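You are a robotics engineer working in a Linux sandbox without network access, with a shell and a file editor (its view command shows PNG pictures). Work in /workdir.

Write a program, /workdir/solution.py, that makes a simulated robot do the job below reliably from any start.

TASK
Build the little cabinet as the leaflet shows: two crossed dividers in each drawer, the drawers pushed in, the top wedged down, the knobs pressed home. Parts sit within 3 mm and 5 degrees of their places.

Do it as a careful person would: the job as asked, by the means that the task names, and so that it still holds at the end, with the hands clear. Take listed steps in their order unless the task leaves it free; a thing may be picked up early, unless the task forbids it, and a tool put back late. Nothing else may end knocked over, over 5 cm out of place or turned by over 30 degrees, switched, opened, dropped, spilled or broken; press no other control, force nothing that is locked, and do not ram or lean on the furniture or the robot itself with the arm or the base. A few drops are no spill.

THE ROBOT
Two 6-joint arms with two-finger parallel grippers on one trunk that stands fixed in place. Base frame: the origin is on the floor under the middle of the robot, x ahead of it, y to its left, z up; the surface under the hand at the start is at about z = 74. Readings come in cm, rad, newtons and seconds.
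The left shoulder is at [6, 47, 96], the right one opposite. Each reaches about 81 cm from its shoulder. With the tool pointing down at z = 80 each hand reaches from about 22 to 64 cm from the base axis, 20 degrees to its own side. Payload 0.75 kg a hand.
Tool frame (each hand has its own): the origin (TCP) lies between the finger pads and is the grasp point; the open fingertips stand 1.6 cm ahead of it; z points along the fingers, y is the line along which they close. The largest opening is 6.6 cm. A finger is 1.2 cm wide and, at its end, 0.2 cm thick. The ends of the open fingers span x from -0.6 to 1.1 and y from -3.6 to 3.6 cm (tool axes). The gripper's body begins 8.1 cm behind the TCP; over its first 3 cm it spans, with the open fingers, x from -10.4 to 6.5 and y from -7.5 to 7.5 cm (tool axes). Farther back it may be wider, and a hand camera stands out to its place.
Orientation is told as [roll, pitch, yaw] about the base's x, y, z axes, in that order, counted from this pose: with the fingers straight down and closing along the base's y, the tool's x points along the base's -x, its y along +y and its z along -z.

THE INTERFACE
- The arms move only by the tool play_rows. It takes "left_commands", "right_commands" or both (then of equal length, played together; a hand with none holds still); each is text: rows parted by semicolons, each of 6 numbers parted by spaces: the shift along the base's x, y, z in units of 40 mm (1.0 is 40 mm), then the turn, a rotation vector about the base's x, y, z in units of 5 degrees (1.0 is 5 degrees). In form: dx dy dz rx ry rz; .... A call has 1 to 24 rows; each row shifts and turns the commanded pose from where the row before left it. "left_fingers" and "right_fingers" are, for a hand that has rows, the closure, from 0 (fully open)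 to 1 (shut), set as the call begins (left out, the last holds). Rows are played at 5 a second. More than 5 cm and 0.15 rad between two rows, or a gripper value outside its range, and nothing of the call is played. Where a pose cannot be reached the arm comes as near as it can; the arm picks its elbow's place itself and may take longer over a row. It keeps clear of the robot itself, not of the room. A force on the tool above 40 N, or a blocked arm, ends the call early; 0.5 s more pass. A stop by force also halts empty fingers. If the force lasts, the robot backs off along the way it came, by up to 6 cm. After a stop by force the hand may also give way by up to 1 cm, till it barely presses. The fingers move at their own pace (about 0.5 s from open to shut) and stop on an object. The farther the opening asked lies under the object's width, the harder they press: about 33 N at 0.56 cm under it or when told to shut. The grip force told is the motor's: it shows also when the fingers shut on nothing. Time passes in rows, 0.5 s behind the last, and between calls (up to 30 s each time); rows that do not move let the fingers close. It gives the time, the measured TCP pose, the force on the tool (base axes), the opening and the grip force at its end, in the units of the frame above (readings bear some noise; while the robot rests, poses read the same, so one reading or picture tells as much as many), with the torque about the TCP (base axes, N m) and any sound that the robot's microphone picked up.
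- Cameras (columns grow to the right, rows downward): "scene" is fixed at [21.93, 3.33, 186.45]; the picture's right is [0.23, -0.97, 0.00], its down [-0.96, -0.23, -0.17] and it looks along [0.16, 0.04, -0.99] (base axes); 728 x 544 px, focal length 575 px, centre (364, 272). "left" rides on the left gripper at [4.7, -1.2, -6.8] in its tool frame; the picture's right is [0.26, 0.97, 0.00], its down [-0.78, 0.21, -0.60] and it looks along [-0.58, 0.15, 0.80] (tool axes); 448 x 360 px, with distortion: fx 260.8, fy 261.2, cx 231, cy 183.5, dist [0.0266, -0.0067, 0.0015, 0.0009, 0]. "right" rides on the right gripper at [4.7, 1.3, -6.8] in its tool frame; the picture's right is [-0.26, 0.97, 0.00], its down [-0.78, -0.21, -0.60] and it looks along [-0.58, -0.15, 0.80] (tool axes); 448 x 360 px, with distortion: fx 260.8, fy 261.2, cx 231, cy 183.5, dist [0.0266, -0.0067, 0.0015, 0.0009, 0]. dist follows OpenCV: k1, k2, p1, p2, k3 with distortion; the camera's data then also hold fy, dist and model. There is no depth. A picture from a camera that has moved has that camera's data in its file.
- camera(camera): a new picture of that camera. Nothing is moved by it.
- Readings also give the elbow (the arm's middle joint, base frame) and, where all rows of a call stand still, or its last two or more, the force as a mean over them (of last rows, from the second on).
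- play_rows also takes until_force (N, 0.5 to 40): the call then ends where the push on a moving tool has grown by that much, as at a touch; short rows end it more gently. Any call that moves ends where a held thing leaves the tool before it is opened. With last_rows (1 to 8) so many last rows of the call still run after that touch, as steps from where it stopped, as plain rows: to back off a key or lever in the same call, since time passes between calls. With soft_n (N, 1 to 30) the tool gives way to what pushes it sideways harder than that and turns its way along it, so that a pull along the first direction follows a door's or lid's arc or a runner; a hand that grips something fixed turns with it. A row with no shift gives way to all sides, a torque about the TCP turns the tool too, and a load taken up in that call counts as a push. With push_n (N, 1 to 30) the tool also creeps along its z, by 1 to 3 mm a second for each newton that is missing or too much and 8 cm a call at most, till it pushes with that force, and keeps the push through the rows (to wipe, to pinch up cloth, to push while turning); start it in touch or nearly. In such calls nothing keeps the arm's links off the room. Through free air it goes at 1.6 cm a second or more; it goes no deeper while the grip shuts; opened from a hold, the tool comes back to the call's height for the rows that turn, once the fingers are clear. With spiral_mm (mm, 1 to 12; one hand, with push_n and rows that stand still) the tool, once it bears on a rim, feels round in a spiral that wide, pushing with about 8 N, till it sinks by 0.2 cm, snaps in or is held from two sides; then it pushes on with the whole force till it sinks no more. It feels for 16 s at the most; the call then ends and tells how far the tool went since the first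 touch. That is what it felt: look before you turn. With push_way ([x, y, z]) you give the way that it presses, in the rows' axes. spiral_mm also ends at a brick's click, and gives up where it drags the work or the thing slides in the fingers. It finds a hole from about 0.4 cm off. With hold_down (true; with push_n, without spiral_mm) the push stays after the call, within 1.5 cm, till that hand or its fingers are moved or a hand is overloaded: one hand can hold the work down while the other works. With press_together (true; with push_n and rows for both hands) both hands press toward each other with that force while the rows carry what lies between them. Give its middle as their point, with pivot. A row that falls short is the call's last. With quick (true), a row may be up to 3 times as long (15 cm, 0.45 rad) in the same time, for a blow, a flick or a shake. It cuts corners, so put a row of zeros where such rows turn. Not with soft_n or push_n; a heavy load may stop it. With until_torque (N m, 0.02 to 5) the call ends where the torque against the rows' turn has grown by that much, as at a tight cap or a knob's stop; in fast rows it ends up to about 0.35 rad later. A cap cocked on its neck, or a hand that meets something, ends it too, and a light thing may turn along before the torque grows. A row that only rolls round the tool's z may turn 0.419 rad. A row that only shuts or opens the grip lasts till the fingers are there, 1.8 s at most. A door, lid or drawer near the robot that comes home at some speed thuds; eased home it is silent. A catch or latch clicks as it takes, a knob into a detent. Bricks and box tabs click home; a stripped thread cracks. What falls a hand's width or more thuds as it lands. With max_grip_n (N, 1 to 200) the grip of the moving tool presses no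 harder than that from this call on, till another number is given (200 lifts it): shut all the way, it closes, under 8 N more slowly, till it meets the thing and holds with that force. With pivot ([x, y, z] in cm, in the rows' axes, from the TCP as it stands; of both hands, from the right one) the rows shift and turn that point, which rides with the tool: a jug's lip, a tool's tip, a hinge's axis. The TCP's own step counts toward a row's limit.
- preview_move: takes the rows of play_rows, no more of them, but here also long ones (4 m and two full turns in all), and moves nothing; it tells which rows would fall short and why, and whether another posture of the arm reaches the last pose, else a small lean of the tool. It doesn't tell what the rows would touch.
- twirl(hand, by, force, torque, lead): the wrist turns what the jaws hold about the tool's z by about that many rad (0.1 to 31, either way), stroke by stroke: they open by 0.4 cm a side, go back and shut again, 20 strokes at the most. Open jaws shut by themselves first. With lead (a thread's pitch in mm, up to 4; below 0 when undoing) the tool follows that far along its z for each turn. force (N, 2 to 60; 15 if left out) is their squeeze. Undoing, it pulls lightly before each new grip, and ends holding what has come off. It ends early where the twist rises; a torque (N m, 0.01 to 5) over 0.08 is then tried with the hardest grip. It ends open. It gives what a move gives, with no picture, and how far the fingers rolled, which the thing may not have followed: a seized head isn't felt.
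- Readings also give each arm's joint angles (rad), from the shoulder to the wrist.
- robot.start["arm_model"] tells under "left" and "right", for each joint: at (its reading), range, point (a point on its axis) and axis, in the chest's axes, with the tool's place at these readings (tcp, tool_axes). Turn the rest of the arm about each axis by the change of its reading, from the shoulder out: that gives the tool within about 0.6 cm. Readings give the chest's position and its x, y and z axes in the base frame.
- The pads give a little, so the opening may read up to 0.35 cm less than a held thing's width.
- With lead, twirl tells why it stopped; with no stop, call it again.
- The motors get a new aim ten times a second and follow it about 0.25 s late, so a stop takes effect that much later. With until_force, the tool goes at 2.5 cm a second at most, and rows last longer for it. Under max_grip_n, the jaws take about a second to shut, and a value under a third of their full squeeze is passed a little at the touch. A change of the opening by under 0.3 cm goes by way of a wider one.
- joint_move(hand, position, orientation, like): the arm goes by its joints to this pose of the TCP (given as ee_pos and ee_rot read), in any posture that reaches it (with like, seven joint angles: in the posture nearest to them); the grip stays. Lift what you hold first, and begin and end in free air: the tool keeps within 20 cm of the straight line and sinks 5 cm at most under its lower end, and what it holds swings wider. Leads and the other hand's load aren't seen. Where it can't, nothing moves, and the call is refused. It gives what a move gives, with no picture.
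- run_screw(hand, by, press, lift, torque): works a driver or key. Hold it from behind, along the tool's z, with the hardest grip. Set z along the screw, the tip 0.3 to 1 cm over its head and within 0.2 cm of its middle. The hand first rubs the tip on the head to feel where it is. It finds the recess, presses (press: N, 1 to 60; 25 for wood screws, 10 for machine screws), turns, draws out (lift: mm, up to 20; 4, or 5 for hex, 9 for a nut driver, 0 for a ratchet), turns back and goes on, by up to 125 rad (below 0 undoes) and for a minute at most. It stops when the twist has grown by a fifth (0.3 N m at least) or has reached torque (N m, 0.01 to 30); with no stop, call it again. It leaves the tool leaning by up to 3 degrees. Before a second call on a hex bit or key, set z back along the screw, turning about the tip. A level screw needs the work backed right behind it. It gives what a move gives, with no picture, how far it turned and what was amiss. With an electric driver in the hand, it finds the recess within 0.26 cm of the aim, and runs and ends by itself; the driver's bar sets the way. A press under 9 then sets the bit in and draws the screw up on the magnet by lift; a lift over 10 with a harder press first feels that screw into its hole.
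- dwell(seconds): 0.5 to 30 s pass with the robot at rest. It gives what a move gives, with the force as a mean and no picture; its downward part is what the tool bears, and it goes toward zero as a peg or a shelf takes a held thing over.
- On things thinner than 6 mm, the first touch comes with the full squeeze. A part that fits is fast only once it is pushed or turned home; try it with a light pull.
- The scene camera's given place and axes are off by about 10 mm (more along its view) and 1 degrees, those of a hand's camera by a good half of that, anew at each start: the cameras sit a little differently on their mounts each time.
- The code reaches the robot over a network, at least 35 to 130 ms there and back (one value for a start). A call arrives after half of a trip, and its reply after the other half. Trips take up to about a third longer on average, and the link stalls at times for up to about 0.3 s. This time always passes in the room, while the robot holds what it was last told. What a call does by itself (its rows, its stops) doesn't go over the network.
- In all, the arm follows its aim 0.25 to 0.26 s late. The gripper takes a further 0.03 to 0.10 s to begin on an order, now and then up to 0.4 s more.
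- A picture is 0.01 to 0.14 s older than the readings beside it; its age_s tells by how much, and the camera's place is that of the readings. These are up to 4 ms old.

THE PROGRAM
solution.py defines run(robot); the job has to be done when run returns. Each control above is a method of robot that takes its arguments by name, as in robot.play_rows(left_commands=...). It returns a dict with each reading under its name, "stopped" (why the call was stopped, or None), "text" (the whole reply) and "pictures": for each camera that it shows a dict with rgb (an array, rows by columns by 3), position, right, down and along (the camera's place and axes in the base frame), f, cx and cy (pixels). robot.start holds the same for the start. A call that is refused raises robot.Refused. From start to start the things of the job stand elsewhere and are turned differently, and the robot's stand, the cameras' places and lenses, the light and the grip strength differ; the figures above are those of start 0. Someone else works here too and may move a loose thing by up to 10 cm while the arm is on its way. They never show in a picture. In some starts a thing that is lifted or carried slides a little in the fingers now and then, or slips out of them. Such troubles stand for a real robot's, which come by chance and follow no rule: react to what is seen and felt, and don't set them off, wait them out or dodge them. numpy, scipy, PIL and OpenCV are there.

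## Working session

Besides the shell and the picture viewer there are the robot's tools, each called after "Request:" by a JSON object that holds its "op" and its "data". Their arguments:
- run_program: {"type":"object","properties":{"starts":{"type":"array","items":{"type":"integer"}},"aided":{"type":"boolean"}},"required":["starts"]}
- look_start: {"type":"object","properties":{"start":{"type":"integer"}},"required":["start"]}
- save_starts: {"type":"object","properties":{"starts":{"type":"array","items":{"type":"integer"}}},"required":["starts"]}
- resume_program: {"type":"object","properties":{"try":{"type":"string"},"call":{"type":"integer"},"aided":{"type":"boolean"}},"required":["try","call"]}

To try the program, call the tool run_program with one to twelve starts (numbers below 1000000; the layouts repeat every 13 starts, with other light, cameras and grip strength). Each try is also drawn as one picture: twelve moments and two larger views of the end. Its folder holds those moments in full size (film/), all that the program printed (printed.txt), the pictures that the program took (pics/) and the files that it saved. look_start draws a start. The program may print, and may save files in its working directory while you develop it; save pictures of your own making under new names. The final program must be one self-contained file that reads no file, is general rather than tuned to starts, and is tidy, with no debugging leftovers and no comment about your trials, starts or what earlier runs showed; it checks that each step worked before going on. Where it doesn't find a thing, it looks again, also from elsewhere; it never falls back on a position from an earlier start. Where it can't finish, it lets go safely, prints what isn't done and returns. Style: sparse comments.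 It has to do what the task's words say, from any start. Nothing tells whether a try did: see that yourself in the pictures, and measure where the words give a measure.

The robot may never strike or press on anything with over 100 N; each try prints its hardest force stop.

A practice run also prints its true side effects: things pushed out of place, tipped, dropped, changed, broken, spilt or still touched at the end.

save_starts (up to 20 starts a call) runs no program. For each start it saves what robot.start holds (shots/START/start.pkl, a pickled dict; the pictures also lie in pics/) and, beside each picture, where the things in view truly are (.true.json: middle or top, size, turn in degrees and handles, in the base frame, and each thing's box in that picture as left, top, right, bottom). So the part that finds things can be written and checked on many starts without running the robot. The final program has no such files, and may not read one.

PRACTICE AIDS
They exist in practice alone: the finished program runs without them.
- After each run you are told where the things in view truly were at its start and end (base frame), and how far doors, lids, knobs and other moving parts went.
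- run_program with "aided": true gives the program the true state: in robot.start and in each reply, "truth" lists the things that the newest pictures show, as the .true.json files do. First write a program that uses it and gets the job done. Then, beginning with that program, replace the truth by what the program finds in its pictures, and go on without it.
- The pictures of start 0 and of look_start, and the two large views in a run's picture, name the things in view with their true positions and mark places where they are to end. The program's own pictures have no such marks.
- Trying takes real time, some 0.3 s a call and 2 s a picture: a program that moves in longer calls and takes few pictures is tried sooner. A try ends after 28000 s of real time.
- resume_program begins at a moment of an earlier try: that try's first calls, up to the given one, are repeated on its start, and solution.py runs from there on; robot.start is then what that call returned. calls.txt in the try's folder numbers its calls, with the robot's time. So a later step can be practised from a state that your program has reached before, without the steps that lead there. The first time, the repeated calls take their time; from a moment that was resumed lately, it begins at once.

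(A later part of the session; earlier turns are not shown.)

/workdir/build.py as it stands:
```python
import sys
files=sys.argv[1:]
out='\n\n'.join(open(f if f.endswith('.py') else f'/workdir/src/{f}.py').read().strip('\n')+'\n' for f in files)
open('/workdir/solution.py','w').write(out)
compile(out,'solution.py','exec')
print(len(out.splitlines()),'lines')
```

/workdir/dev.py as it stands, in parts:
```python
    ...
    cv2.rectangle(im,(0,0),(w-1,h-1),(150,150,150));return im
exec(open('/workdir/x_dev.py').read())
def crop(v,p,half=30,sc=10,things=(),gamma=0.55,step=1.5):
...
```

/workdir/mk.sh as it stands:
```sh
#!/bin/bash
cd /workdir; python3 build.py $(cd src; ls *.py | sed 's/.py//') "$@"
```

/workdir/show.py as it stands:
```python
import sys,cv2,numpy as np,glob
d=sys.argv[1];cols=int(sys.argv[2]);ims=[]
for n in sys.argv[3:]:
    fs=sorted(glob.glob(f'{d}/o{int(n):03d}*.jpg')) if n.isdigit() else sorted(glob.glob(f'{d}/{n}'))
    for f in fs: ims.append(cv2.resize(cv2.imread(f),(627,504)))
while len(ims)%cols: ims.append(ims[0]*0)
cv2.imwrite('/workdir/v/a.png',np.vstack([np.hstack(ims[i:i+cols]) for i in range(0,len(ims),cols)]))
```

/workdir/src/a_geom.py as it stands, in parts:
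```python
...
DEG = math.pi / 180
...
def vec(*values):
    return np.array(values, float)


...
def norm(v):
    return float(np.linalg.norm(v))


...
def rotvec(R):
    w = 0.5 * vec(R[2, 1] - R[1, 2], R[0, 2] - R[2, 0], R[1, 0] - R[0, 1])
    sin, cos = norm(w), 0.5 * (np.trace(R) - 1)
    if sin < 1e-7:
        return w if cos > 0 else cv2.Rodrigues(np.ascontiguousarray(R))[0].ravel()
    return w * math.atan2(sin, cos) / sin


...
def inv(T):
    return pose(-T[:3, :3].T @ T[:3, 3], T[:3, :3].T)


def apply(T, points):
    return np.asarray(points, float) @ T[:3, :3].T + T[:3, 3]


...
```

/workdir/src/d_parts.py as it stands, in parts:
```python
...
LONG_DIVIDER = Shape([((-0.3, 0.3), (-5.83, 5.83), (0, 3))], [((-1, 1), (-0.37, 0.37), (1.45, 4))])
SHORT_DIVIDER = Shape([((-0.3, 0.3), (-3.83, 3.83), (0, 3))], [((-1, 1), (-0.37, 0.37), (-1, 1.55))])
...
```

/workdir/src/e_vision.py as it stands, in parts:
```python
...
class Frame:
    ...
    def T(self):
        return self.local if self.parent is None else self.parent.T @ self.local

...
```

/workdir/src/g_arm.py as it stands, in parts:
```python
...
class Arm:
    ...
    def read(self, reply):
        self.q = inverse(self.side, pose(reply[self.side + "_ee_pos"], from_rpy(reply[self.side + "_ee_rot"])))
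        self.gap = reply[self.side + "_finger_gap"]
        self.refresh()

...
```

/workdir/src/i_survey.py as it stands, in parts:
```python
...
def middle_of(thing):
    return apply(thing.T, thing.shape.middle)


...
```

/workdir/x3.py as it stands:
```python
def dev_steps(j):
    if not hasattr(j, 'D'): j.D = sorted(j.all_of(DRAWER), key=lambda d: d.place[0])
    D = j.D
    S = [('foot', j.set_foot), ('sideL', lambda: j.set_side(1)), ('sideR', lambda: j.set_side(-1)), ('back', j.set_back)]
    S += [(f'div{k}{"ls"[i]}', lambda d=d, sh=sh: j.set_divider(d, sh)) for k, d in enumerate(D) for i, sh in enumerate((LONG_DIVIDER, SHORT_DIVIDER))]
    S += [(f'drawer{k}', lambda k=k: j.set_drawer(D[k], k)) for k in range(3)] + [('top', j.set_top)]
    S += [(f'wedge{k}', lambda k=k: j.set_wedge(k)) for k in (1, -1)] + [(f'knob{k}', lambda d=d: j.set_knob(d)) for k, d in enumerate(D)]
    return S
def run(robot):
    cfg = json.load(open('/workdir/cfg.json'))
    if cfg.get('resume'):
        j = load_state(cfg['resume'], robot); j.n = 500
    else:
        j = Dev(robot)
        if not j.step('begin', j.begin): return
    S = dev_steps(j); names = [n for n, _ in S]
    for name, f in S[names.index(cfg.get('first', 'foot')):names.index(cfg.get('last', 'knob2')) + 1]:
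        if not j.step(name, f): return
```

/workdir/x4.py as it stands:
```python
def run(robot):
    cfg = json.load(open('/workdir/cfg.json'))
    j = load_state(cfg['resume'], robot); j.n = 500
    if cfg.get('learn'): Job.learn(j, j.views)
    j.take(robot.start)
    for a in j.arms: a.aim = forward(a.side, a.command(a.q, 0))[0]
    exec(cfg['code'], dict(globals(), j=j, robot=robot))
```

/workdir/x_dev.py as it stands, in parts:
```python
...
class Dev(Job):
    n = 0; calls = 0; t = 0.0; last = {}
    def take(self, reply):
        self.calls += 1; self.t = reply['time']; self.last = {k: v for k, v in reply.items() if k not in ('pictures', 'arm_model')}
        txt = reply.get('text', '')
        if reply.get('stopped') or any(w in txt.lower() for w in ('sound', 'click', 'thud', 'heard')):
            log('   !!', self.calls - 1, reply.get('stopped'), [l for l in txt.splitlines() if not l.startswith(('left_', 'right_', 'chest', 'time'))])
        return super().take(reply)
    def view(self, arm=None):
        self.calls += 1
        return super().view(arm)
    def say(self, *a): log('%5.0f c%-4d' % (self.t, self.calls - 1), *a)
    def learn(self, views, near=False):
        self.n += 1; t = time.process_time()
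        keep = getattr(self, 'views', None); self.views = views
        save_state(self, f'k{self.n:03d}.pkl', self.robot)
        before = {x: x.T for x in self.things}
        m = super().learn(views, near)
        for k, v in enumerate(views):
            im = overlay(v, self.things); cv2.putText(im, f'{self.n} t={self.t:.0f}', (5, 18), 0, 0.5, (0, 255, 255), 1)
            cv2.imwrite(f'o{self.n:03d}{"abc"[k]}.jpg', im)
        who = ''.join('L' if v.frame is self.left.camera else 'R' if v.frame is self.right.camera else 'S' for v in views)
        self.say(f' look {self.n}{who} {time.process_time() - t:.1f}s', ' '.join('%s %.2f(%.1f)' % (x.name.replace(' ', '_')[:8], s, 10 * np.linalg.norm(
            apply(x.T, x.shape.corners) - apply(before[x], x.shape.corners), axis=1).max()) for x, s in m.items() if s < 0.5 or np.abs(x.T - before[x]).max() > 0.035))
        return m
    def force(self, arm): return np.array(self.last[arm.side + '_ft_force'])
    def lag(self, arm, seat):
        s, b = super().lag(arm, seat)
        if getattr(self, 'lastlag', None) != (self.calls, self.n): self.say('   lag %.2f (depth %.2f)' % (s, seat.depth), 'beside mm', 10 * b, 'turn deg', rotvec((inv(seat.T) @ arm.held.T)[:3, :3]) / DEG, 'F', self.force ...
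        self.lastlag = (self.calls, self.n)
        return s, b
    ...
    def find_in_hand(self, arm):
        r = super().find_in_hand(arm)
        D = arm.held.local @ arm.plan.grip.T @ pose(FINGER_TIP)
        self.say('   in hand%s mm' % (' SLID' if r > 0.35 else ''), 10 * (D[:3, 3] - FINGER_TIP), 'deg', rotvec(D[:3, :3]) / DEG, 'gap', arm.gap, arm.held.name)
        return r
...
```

```bash
cd /workdir && sed -n '/===== div0l/,$p' runs/017_start8/log.txt | grep -v "look .*s $" | cut -c1-150 | head -60
```

```text
  230 c134  ===== div0l
  230 c135  GRASP long divider left cost 1.01 lean 0 short 0.0 tip [ 0.  -1.5  1.4] z [ 0.  0. -1.] x [-0.  1.  0.]
  243 c141    closed gap 0.48 grip 32.7
  244 c143     in hand mm [ 0.04  0.08 -0.81] deg [ 0.06 -0.39  0.21] gap 0.48 long divider
  248 c145   look 45L 0.3s foot 0.17(0.0) long_div 0.71(1.0)
  248 c145     in hand mm [-1.01  0.3   0.53] deg [ 0.35 -1.62  0.5 ] gap 0.48 long divider
  254 c151     lag 2.52 (depth 3.05) beside mm [0.9  0.18 0.  ] turn deg [ 0.58 -0.1   0.01] F [-0.7  0.5  4.6] gap 0.48
  255 c152     lag 1.46 (depth 3.05) beside mm [ 0.95 -1.2   0.  ] turn deg [ 0.21  0.06 -0.22] F [-0.9 -0.2  4.6] gap 0.51
  256 c153     lag 0.61 (depth 3.05) beside mm [ 2.2 -1.2  0. ] turn deg [-0.04 -0.22 -0.06] F [-5.2  4.7 24. ] gap 0.48
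  256 c154   look 48L 0.2s drawer 0.57(0.9) long_div 0.48(10.9)
  256 c154   look 49L 0.3s long_div 0.71(5.4)
  256 c154     lag 2.06 (depth 3.05) beside mm [1.15 0.48 0.  ] turn deg [10.37  0.06 -1.35] F [-5.2  4.7 24. ] gap 0.48
  259 c156   look 50L 0.1s drawer 0.62(0.7) long_div 0.70(8.7)
  259 c156     lag 2.29 (depth 3.05) beside mm [2.31 0.92 0.  ] turn deg [ 4.98 -0.08  0.04] F [ 0.6 -0.7  0.8] gap 0.48
  261 c158   look 51L 0.1s long_div 0.74(8.5)
  261 c158     lag 2.51 (depth 3.05) beside mm [2.73 0.62 0.  ] turn deg [ 6.1  -1.01  0.11] F [-0.3 -1.   5.2] gap 0.48
  263 c160   look 52L 0.2s foot 0.00(0.0) long_div 0.70(6.9)
  263 c161     lag 2.34 (depth 3.05) beside mm [2.54 0.65 0.  ] turn deg [ 4.36  0.63 -0.24] F [-3.5  0.3  7.6] gap 0.49
  266 c163   look 55L 0.2s drawer 0.68(0.8) long_div 0.82(11.6)
  266 c163     lag 2.76 (depth 3.05) beside mm [1.2  2.34 0.  ] turn deg [8.69 1.09 0.28] F [-3.1  2.6  4.7] gap 0.48
  267 c164  RECOVER False the long divider sticks [0.48, 1.6]
  276 c170     in hand SLID mm [ 1.01  0.2  -2.86] deg [-0.07 37.12  0.2 ] gap 0.48 long divider
  280 c175   look 60L 0.2s long_div 0.82(2.7)
  280 c175     lag 2.83 (depth 3.05) beside mm [0.86 0.01 0.  ] turn deg [1.98 0.23 0.14] F [-1.  -0.1  5.3] gap 0.48
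  285 c180   look 61L 0.2s long_div 0.84(3.6)
  285 c180     lag 2.86 (depth 3.05) beside mm [ 0.18 -0.45  0.  ] turn deg [ 2.5  -0.01  0.16] F [-1.4 -0.2  5. ] gap 0.48
  288 c184   look 62L 0.2s long_div 0.86(3.6)
  288 c184     lag 2.90 (depth 3.05) beside mm [0.13 0.17 0.  ] turn deg [ 2.44 -0.02  0.55] F [-2.8  0.2  4.9] gap 0.48
  292 c188   look 63L 0.2s long_div 0.83(4.1)
  292 c188     lag 2.96 (depth 3.05) beside mm [0.07 0.46 0.  ] turn deg [ 2.81 -0.26 -0.08] F [-1.5  0.   5.8] gap 0.48
  296 c193   look 64L 0.4s drawer 0.74(0.8)
  296 c193     lag 2.47 (depth 3.05) beside mm [-0.12 -1.12  0.  ] turn deg [ 0.07 -0.08 -0.16] F [-2.3  0.3  1.8] gap 0.48
  298 c194     lag 1.34 (depth 3.05) beside mm [ 0.66 -1.06  0.  ] turn deg [ 0.04 -0.02 -0.14] F [-1.5  0.8  1.7] gap 0.48
  299 c195     lag -0.10 (depth 3.05) beside mm [ 0.64 -1.02  0.  ] turn deg [ 0.07 -0.18  0.15] F [-1.4  2.   3.5] gap 0.48
  303 c199   look 65L 0.3s long_div 0.68(1.9)
  303 c199  ===== div0s
  303 c200  GRASP short divider left cost 0.87 lean 0 short 0.0 tip [ 0.  -1.8  1.4] z [ 0.  0. -1.] x [-0.  1.  0.]
  314 c205    closed gap 0.49 grip 33.1
  315 c207     in hand mm [-1.64  0.15 -0.37] deg [ 0.14 -1.06  0.09] gap 0.49 short divider
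  321 c209   look 69L 0.2s short_di 0.85(1.0)
  321 c209     in hand SLID mm [-1.32  0.38  2.22] deg [ 0.13 -3.19  0.33] gap 0.49 short divider
  323 c211   look 70L 0.1s long_div 0.20(0.0)
  325 c214   look 71L 0.1s short_di 0.89(0.9) long_div 0.03(0.0)
  325 c214     lag 2.71 (depth 3.05) beside mm [-0.9  -0.27  0.  ] turn deg [-0.96  0.42 -0.07] F [-2.8  2.1 10.6] gap 0.49
  327 c215     lag 1.75 (depth 3.05) beside mm [-1.43 -2.72  0.  ] turn deg [-0.33  0.32  0.3 ] F [-1.4  3.1  6.3] gap 0.47
  328 c216     lag 1.09 (depth 3.05) beside mm [-1.93 -4.12  0.  ] turn deg [-0.53  0.52  0.23] F [-4.7  7.6 29.2] gap 0.47
  328 c217   look 72L 0.3s drawer 0.55(1.0) divider_ 0.42(0.1) long_div 0.62(0.9) short_di 0.32(0.2)
  328 c217   look 73L 0.2s divider_ 0.45(0.0) short_di 0.78(12.0)
  328 c217     lag 2.20 (depth 3.05) beside mm [-1.08 -1.61  0.  ] turn deg [7.64 0.88 0.18] F [-4.7  7.6 29.2] gap 0.47
  330 c219   look 74L 0.2s drawer 0.50(2.1) long_div 0.59(1.9) short_di 0.64(6.6)
  330 c219     lag 2.06 (depth 3.05) beside mm [-1.1  -1.78  0.  ] turn deg [ 5.74  1.73 -0.14] F [ 0.8 -1.   4.4] gap 0.49
  332 c221   look 75L 0.3s drawer 0.55(1.7) long_div 0.67(1.7) short_di 0.63(8.1) long_div 0.06(0.0)
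  332 c221     lag 2.30 (depth 3.05) beside mm [-0.7  -1.27  0.  ] turn deg [ 7.5   0.   -0.65] F [-3.2  4.4  9.1] gap 0.49
  335 c223   look 76L 0.2s drawer 0.39(0.0) foot 0.15(0.0) divider_ 0.44(0.0) short_di 0.62(7.5) long_div 0.09(0.0)
  335 c224     lag 2.38 (depth 3.05) beside mm [-1.17  0.05  0.  ] turn deg [ 6.79  2.28 -0.25] F [ 1.8 -3.   1.6] gap 0.49
  337 c226   look 79L 0.5s drawer 0.65(2.4) foot 0.06(0.2) left_sid 0.02(0.2) long_div 0.42(2.1) short_di 0.40(8.0) long_div 0.48(0.2)
  337 c227     lag 2.49 (depth 3.05) beside mm [-0.78 -0.48  0.  ] turn deg [ 6.8   0.92 -0.6 ] F [-5.5  4.7 11.1] gap 0.49
  340 c228  RECOVER False the short divider sticks [0.49, 1.6]
  342 c232   look 84L 0.4s drawer 0.35(0.0) drawer 0.17(0.0) foot 0.32(0.0) divider_ 0.20(0.0) long_div 0.35(0.0)
  342 c232     in hand SLID mm [-0.93  0.29 -3.17] deg [ 0.82 36.27  0.5 ] gap 0.49 short divider
```

```bash
cd /workdir && python3 show.py runs/017_start8 2 46 47 49 64 71 73
```

```text
(no output)
```

View /workdir/v/a.png

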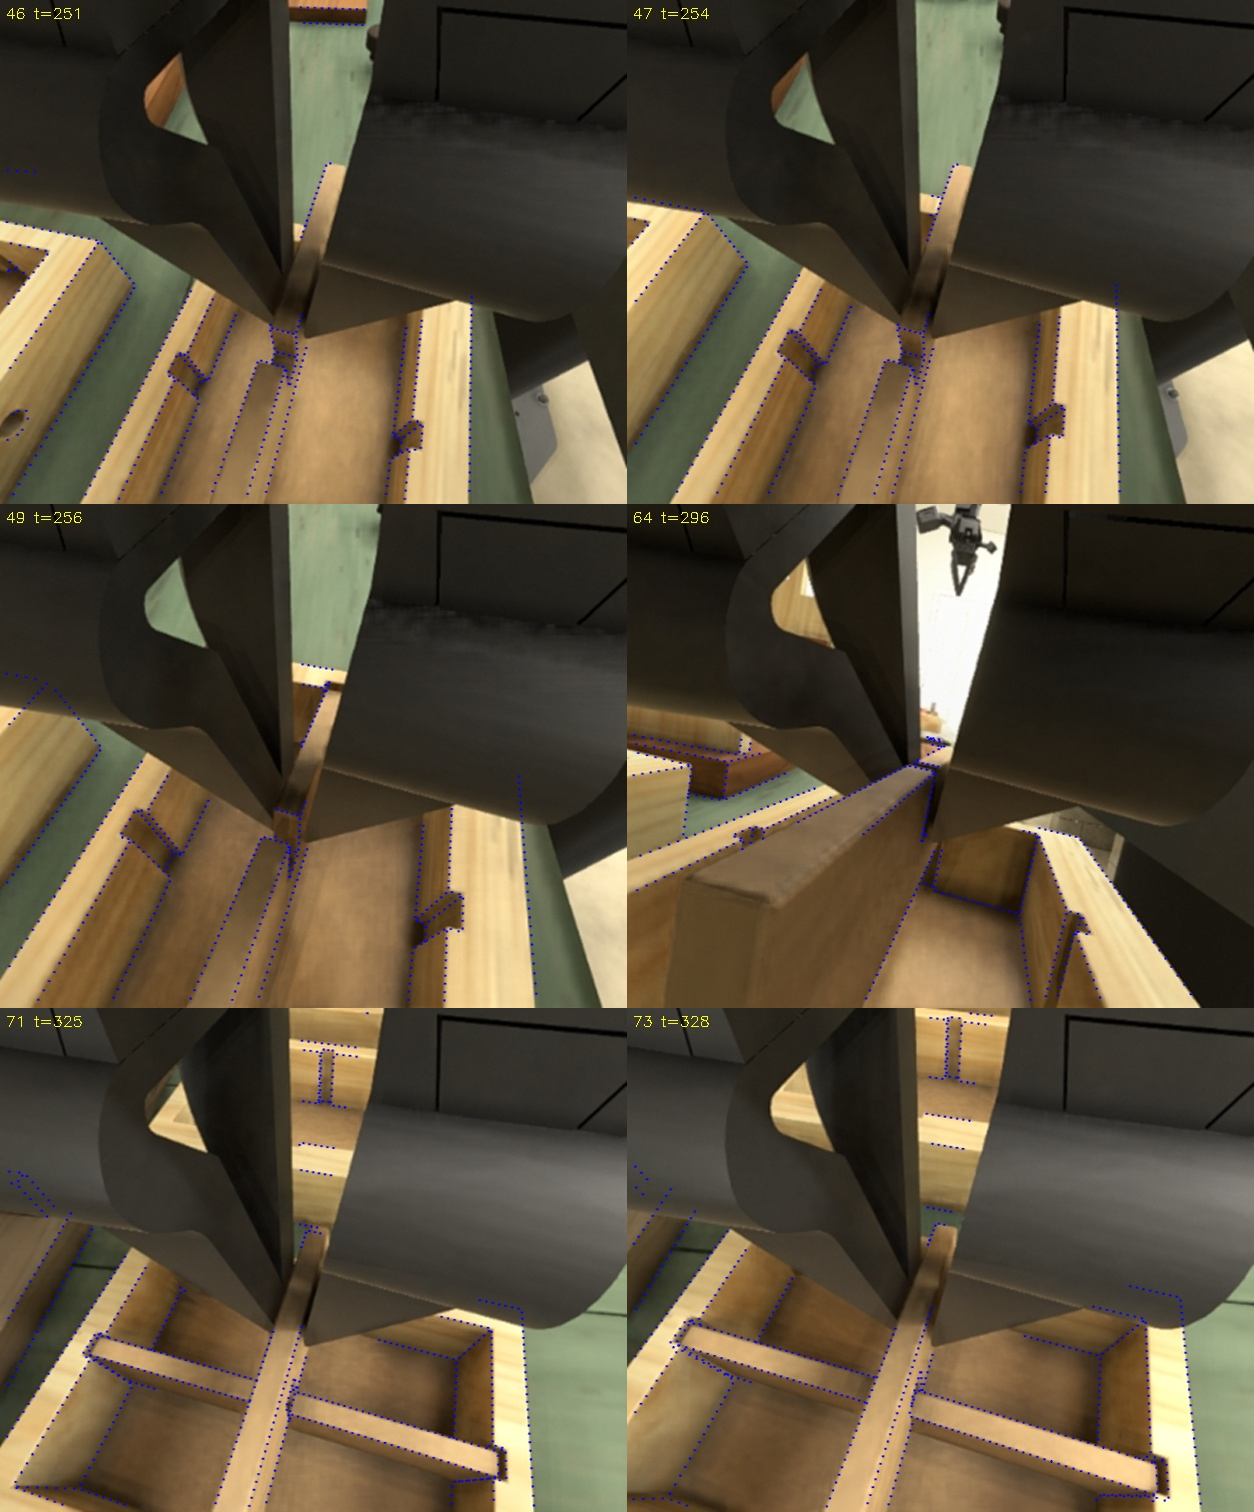

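```bash
cd /workdir && python3 - <<'EOF'
s=open('x_dev.py').read()
s=s.replace("""        self.calls += 1
        return super().view(arm)
""","""        self.calls += 1
        robot = self.robot; dev = self
        class Spy:
            def camera(s, camera):
                r = robot.camera(camera=camera); dev.truth = r.get('truth') or []; return r
        self.robot = Spy()
        try: return super().view(arm)
        finally: self.robot = robot
    truth = []
    def true_of(self, x):
        key = x.name.split()[-1]; key = {'drawer': 'drawer box'}.get(key, key)
        c = [t for t in self.truth if t['name'].endswith(key) and norm(vec(*t['centre']) - middle_of(x)) < 3 and (x.shape not in (LONG_DIVIDER, SHORT_DIVIDER) or t['name'] == x.name)]
        return min(c, key=lambda t: norm(vec(*t['centre']) - middle_of(x))) if c else None
    def versus(self, x, ref):
        t, r = self.true_of(x), ref and self.true_of(ref)
        if not t: return ''
        off = vec(*t['centre']) - middle_of(x) - ((vec(*r['centre']) - middle_of(ref)) * (1, 1, 0) if r else 0)
        z = apply(x.T, x.shape.corners)[:, 2]
        return 'TRUE-bel mm %s%s z %s/%s tilt %s' % (np.round(10 * off @ x.T[:3, :3]).astype(int), '' if r else '*', t['foot_top_z'], np.round([z.min(), z.max()], 1), t.get('tilt'))
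""")
s=s.replace("'F', self.force(arm), 'gap', arm.gap)","'F', self.force(arm), self.versus(arm.held, seat.parent) if self.looked == self.calls else '')")
s=s.replace("        self.n += 1; t = time.process_time()","        self.n += 1; t = time.process_time(); self.looked = self.calls")
s=s.replace("n = 0; calls = 0;","n = 0; looked = 0; calls = 0;")
s=s.replace("'gap', arm.gap, arm.held.name)","'gap', arm.gap, arm.held.name, self.versus(arm.held, None))")
s=s.replace("'beside mm', 10 * b, 'turn deg', rotvec((inv(seat.T) @ arm.held.T)[:3, :3]) / DEG","'beside', np.round(10 * b, 1), 'deg', np.round(rotvec((inv(seat.T) @ arm.held.T)[:3, :3]) / DEG, 1)")
s=s.replace("'   lag %.2f (depth %.2f)'","'   lag %.2f/%.1f'")
open('x_dev.py','w').write(s)
EOF
ls runs/017_start8/cp*; echo '{"resume":"/workdir/runs/017_start8/cp_0134_back.pkl","first":"div0l","last":"div0s"}' > cfg.json; ./mk.sh x_dev.py x3.py
```

```text
runs/017_start8/cp_0029_begin.pkl
runs/017_start8/cp_0046_foot.pkl
runs/017_start8/cp_0074_sideL.pkl
runs/017_start8/cp_0101_sideR.pkl
runs/017_start8/cp_0134_back.pkl
runs/017_start8/cp_0199_div0l.pkl
2178 lines
```

Request:
{"op": "resume_program", "data": {"try": "017_start8", "call": 134, "aided": true}}

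```text
start 8: the program ran to its end; ended at 288 s after 47 calls; force stops 0; side effects: none; picture: runs/018_start8/film.png
truly, at the start (base frame, cm): cabinet foot middle [49.1, 0.2, 75.1], turned 176.0 degrees; cabinet side middle [46.3, -12.9, 83.7], turned -90.0 degrees; cabinet side middle [46.3, -19.1, 83.7], turned -90.0 degrees; cabinet back middle [46.3, -24.7, 81.0], turned 0.0 degrees; cabinet top middle [30.5, -20.1, 76.0], turned -91.0 degrees; tusk wedge middle [40.0, -44.0, 74.6], turned 98.0 degrees; tusk wedge middle [24.2, -45.2, 74.6], turned -65.0 degrees; drawer box middle [26.9, 21.7, 75.8], turned -100.0 degrees; long divider middle [25.6, 39.0, 76.1], turned -90.0 degrees; short divider middle [30.0, 39.0, 76.1], turned -90.0 degrees; drawer box middle [41.1, 22.3, 75.8], turned -98.0 degrees; long divider middle [34.6, 39.0, 76.1], turned -90.0 degrees; short divider middle [39.0, 39.0, 76.1], turned -90.0 degrees; drawer box middle [54.2, 17.5, 75.8], turned -96.0 degrees; long divider middle [43.6, 39.0, 76.1], turned -90.0 degrees; short divider middle [48.0, 39.0, 76.1], turned -90.0 degrees
truly, at the end (base frame, cm): cabinet foot middle [43.8, -0.1, 75.1], turned 90.0 degrees; cabinet side middle [43.9, 6.7, 83.7], turned -90.0 degrees; cabinet side middle [43.7, -7.0, 83.7], turned -91.0 degrees; cabinet back middle [48.5, -0.3, 82.6], turned 89.0 degrees; cabinet top middle [30.5, -20.1, 76.0], turned -91.0 degrees; tusk wedge middle [40.0, -44.0, 74.6], turned 98.0 degrees; tusk wedge middle [24.2, -45.2, 74.6], turned -65.0 degrees; drawer box middle [27.3, 21.4, 75.8], turned -99.0 degrees; long divider middle [27.7, 21.3, 75.9], turned -99.0 degrees; short divider middle [27.7, 21.3, 75.9], turned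 -9.0 degrees; drawer box middle [41.1, 22.3, 75.8], turned -98.0 degrees; long divider middle [34.6, 39.0, 76.1], turned -90.0 degrees; short divider middle [39.0, 39.0, 76.1], turned -90.0 degrees; drawer box middle [54.2, 17.5, 75.8], turned -96.0 degrees; long divider middle [43.6, 39.0, 76.1], turned -90.0 degrees; short divider middle [48.0, 39.0, 76.1], turned -90.0 degrees
div0l 29; div0s 29;
```

```bash
cd /workdir && cat runs/018_start8/log.txt | grep -v "look .*s $" | cut -c1-220
```

```text
  230 c134  ===== div0l
  230 c135  GRASP long divider left cost 1.01 lean 0 short 0.0 tip [ 0.  -1.5  1.4] z [ 0.  0. -1.] x [-0.  1.  0.]
  242 c140    closed gap 0.49 grip 32.9
  243 c142     in hand mm [ 0.22  0.11 -0.3 ] deg [-0.43 -0.62  0.37] gap 0.49 long divider TRUE-bel mm [1 0 0]* z [77.2, 80.3]/[77.1 80.3] tilt 0
  247 c144     in hand mm [ 0.15  0.07 -0.28] deg [-0.41 -0.74  0.43] gap 0.49 long divider TRUE-bel mm [-1  0  1]* z [80.1, 83.1]/[80. 83.] tilt 0
  252 c150     lag 2.40/3.0 beside [ 0.8 -0.3  0. ] deg [-1.  -0.2 -0.3] F [-0.2 -0.6  1.2] TRUE-bel mm [0 1 0] z [76.8, 80.0]/[76.7 80. ] tilt 1
  254 c151     lag 1.32/3.0 beside [ 1.2 -1.3  0. ] deg [-0.2 -0.1 -0.4] F [-1.6  2.7  1.1] 
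  255 c152     lag -0.07/3.0 beside [ 1.8 -0.4  0. ] deg [ 0.2  0.  -0. ] F [0.5 0.3 1.3] 
  259 c156   look 507L 0.2s long_div 0.73(1.4)
  259 c156  ===== div0s
  259 c157  GRASP short divider left cost 0.87 lean 0 short 0.0 tip [ 0.  -1.8  1.4] z [ 0.  0. -1.] x [-0.  1.  0.]
  265 c161    closed gap 0.48 grip 33.0
  267 c163     in hand mm [ 0.35  0.08 -0.92] deg [ 0.28 -0.85 -0.  ] gap 0.48 short divider TRUE-bel mm [1 0 0]* z [77.2, 80.2]/[77.1 80.3] tilt 0
  273 c165   look 511L 0.2s drawer 0.74(0.8) long_div 0.74(0.8)
  273 c165     in hand mm [0.71 0.17 1.29] deg [-0.23 -1.2   0.2 ] gap 0.48 short divider TRUE-bel mm [0 1 3]* z [80.1, 83.2]/[79.9 82.9] tilt 1
  274 c167   look 512L 0.1s long_div 0.75(1.0) long_div 0.48(0.1)
  278 c172   look 513L 0.4s short_di 0.81(1.0) long_div 0.21(0.0)
  278 c172     lag 2.71/3.0 beside [-0.6 -2.3  0. ] deg [-1.1  0.2  0.1] F [ 0.2  2.6 11.6] TRUE-bel mm [-1  0  3] z [77.5, 80.6]/[77.1 80.3] tilt 1
  280 c173     lag 2.58/3.0 beside [-2.  -3.5  0. ] deg [-0.5  0.6  0.2] F [-8.4 10.1 26.2] 
  280 c174   look 514L 0.4s drawer 0.78(1.2) long_div 0.71(1.3) short_di 0.83(1.3) long_div 0.14(0.0)
  280 c174     lag 2.59/3.0 beside [-0.7 -2.7  0. ] deg [-1.6  0.2  0.3] F [-8.4 10.1 26.2] TRUE-bel mm [0 1 5] z [77.4, 80.5]/[76.9 80.1] tilt 1
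  282 c176   look 515L 0.2s drawer 0.75(1.9) long_div 0.71(1.9)
  282 c176     lag 1.88/3.0 beside [-0.  -0.9  0. ] deg [-0.   0.6 -0.7] F [ 0.8 -1.2  0.5] TRUE-bel mm [0 0 4] z [76.7, 80.0]/[76.4 79.4] tilt 3
  284 c177     lag -0.05/3.0 beside [-1.1 -1.8  0. ] deg [ 0.   0.1 -0.1] F [-2.3  2.1  0.9] 
  288 c181   look 516L 0.4s drawer 0.58(0.7) divider_ 0.34(0.4) long_div 0.76(0.7) short_di 0.76(1.3) long_div 0.26(0.3)
```

```bash
cd /workdir && ls && wc -l src/*.py x_dev.py x3.py x4.py mock.py dev.py && cat mk.sh && cat cfg.json
```

```text
build.py
cfg.json
dev.py
dims.py
mk.sh
mock.py
old
pics
runs
sheet.py
shots
show.py
solution.py
src
start0
t10.py
t11.py
t12.py
t13.py
t14.py
t15.py
t16.py
t17.py
t5.py
t6.py
t7.py
t8.py
t9.py
v
x1.py
x2.py
x3.py
x4.py
x_dev.py
   108 src/a_geom.py
    43 src/b_kin.py
   141 src/c_shape.py
    84 src/d_parts.py
   293 src/e_vision.py
   139 src/f_find.py
   150 src/g_arm.py
   271 src/h_bench.py
   204 src/i_survey.py
   181 src/j_plan.py
   293 src/k_hands.py
   104 src/l_job.py
   123 x_dev.py
    18 x3.py
     7 x4.py
    71 mock.py
    58 dev.py
  2288 total
#!/bin/bash
cd /workdir; python3 build.py $(cd src; ls *.py | sed 's/.py//') "$@"
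{"resume":"/workdir/runs/017_start8/cp_0134_back.pkl","first":"div0l","last":"div0s"}
```

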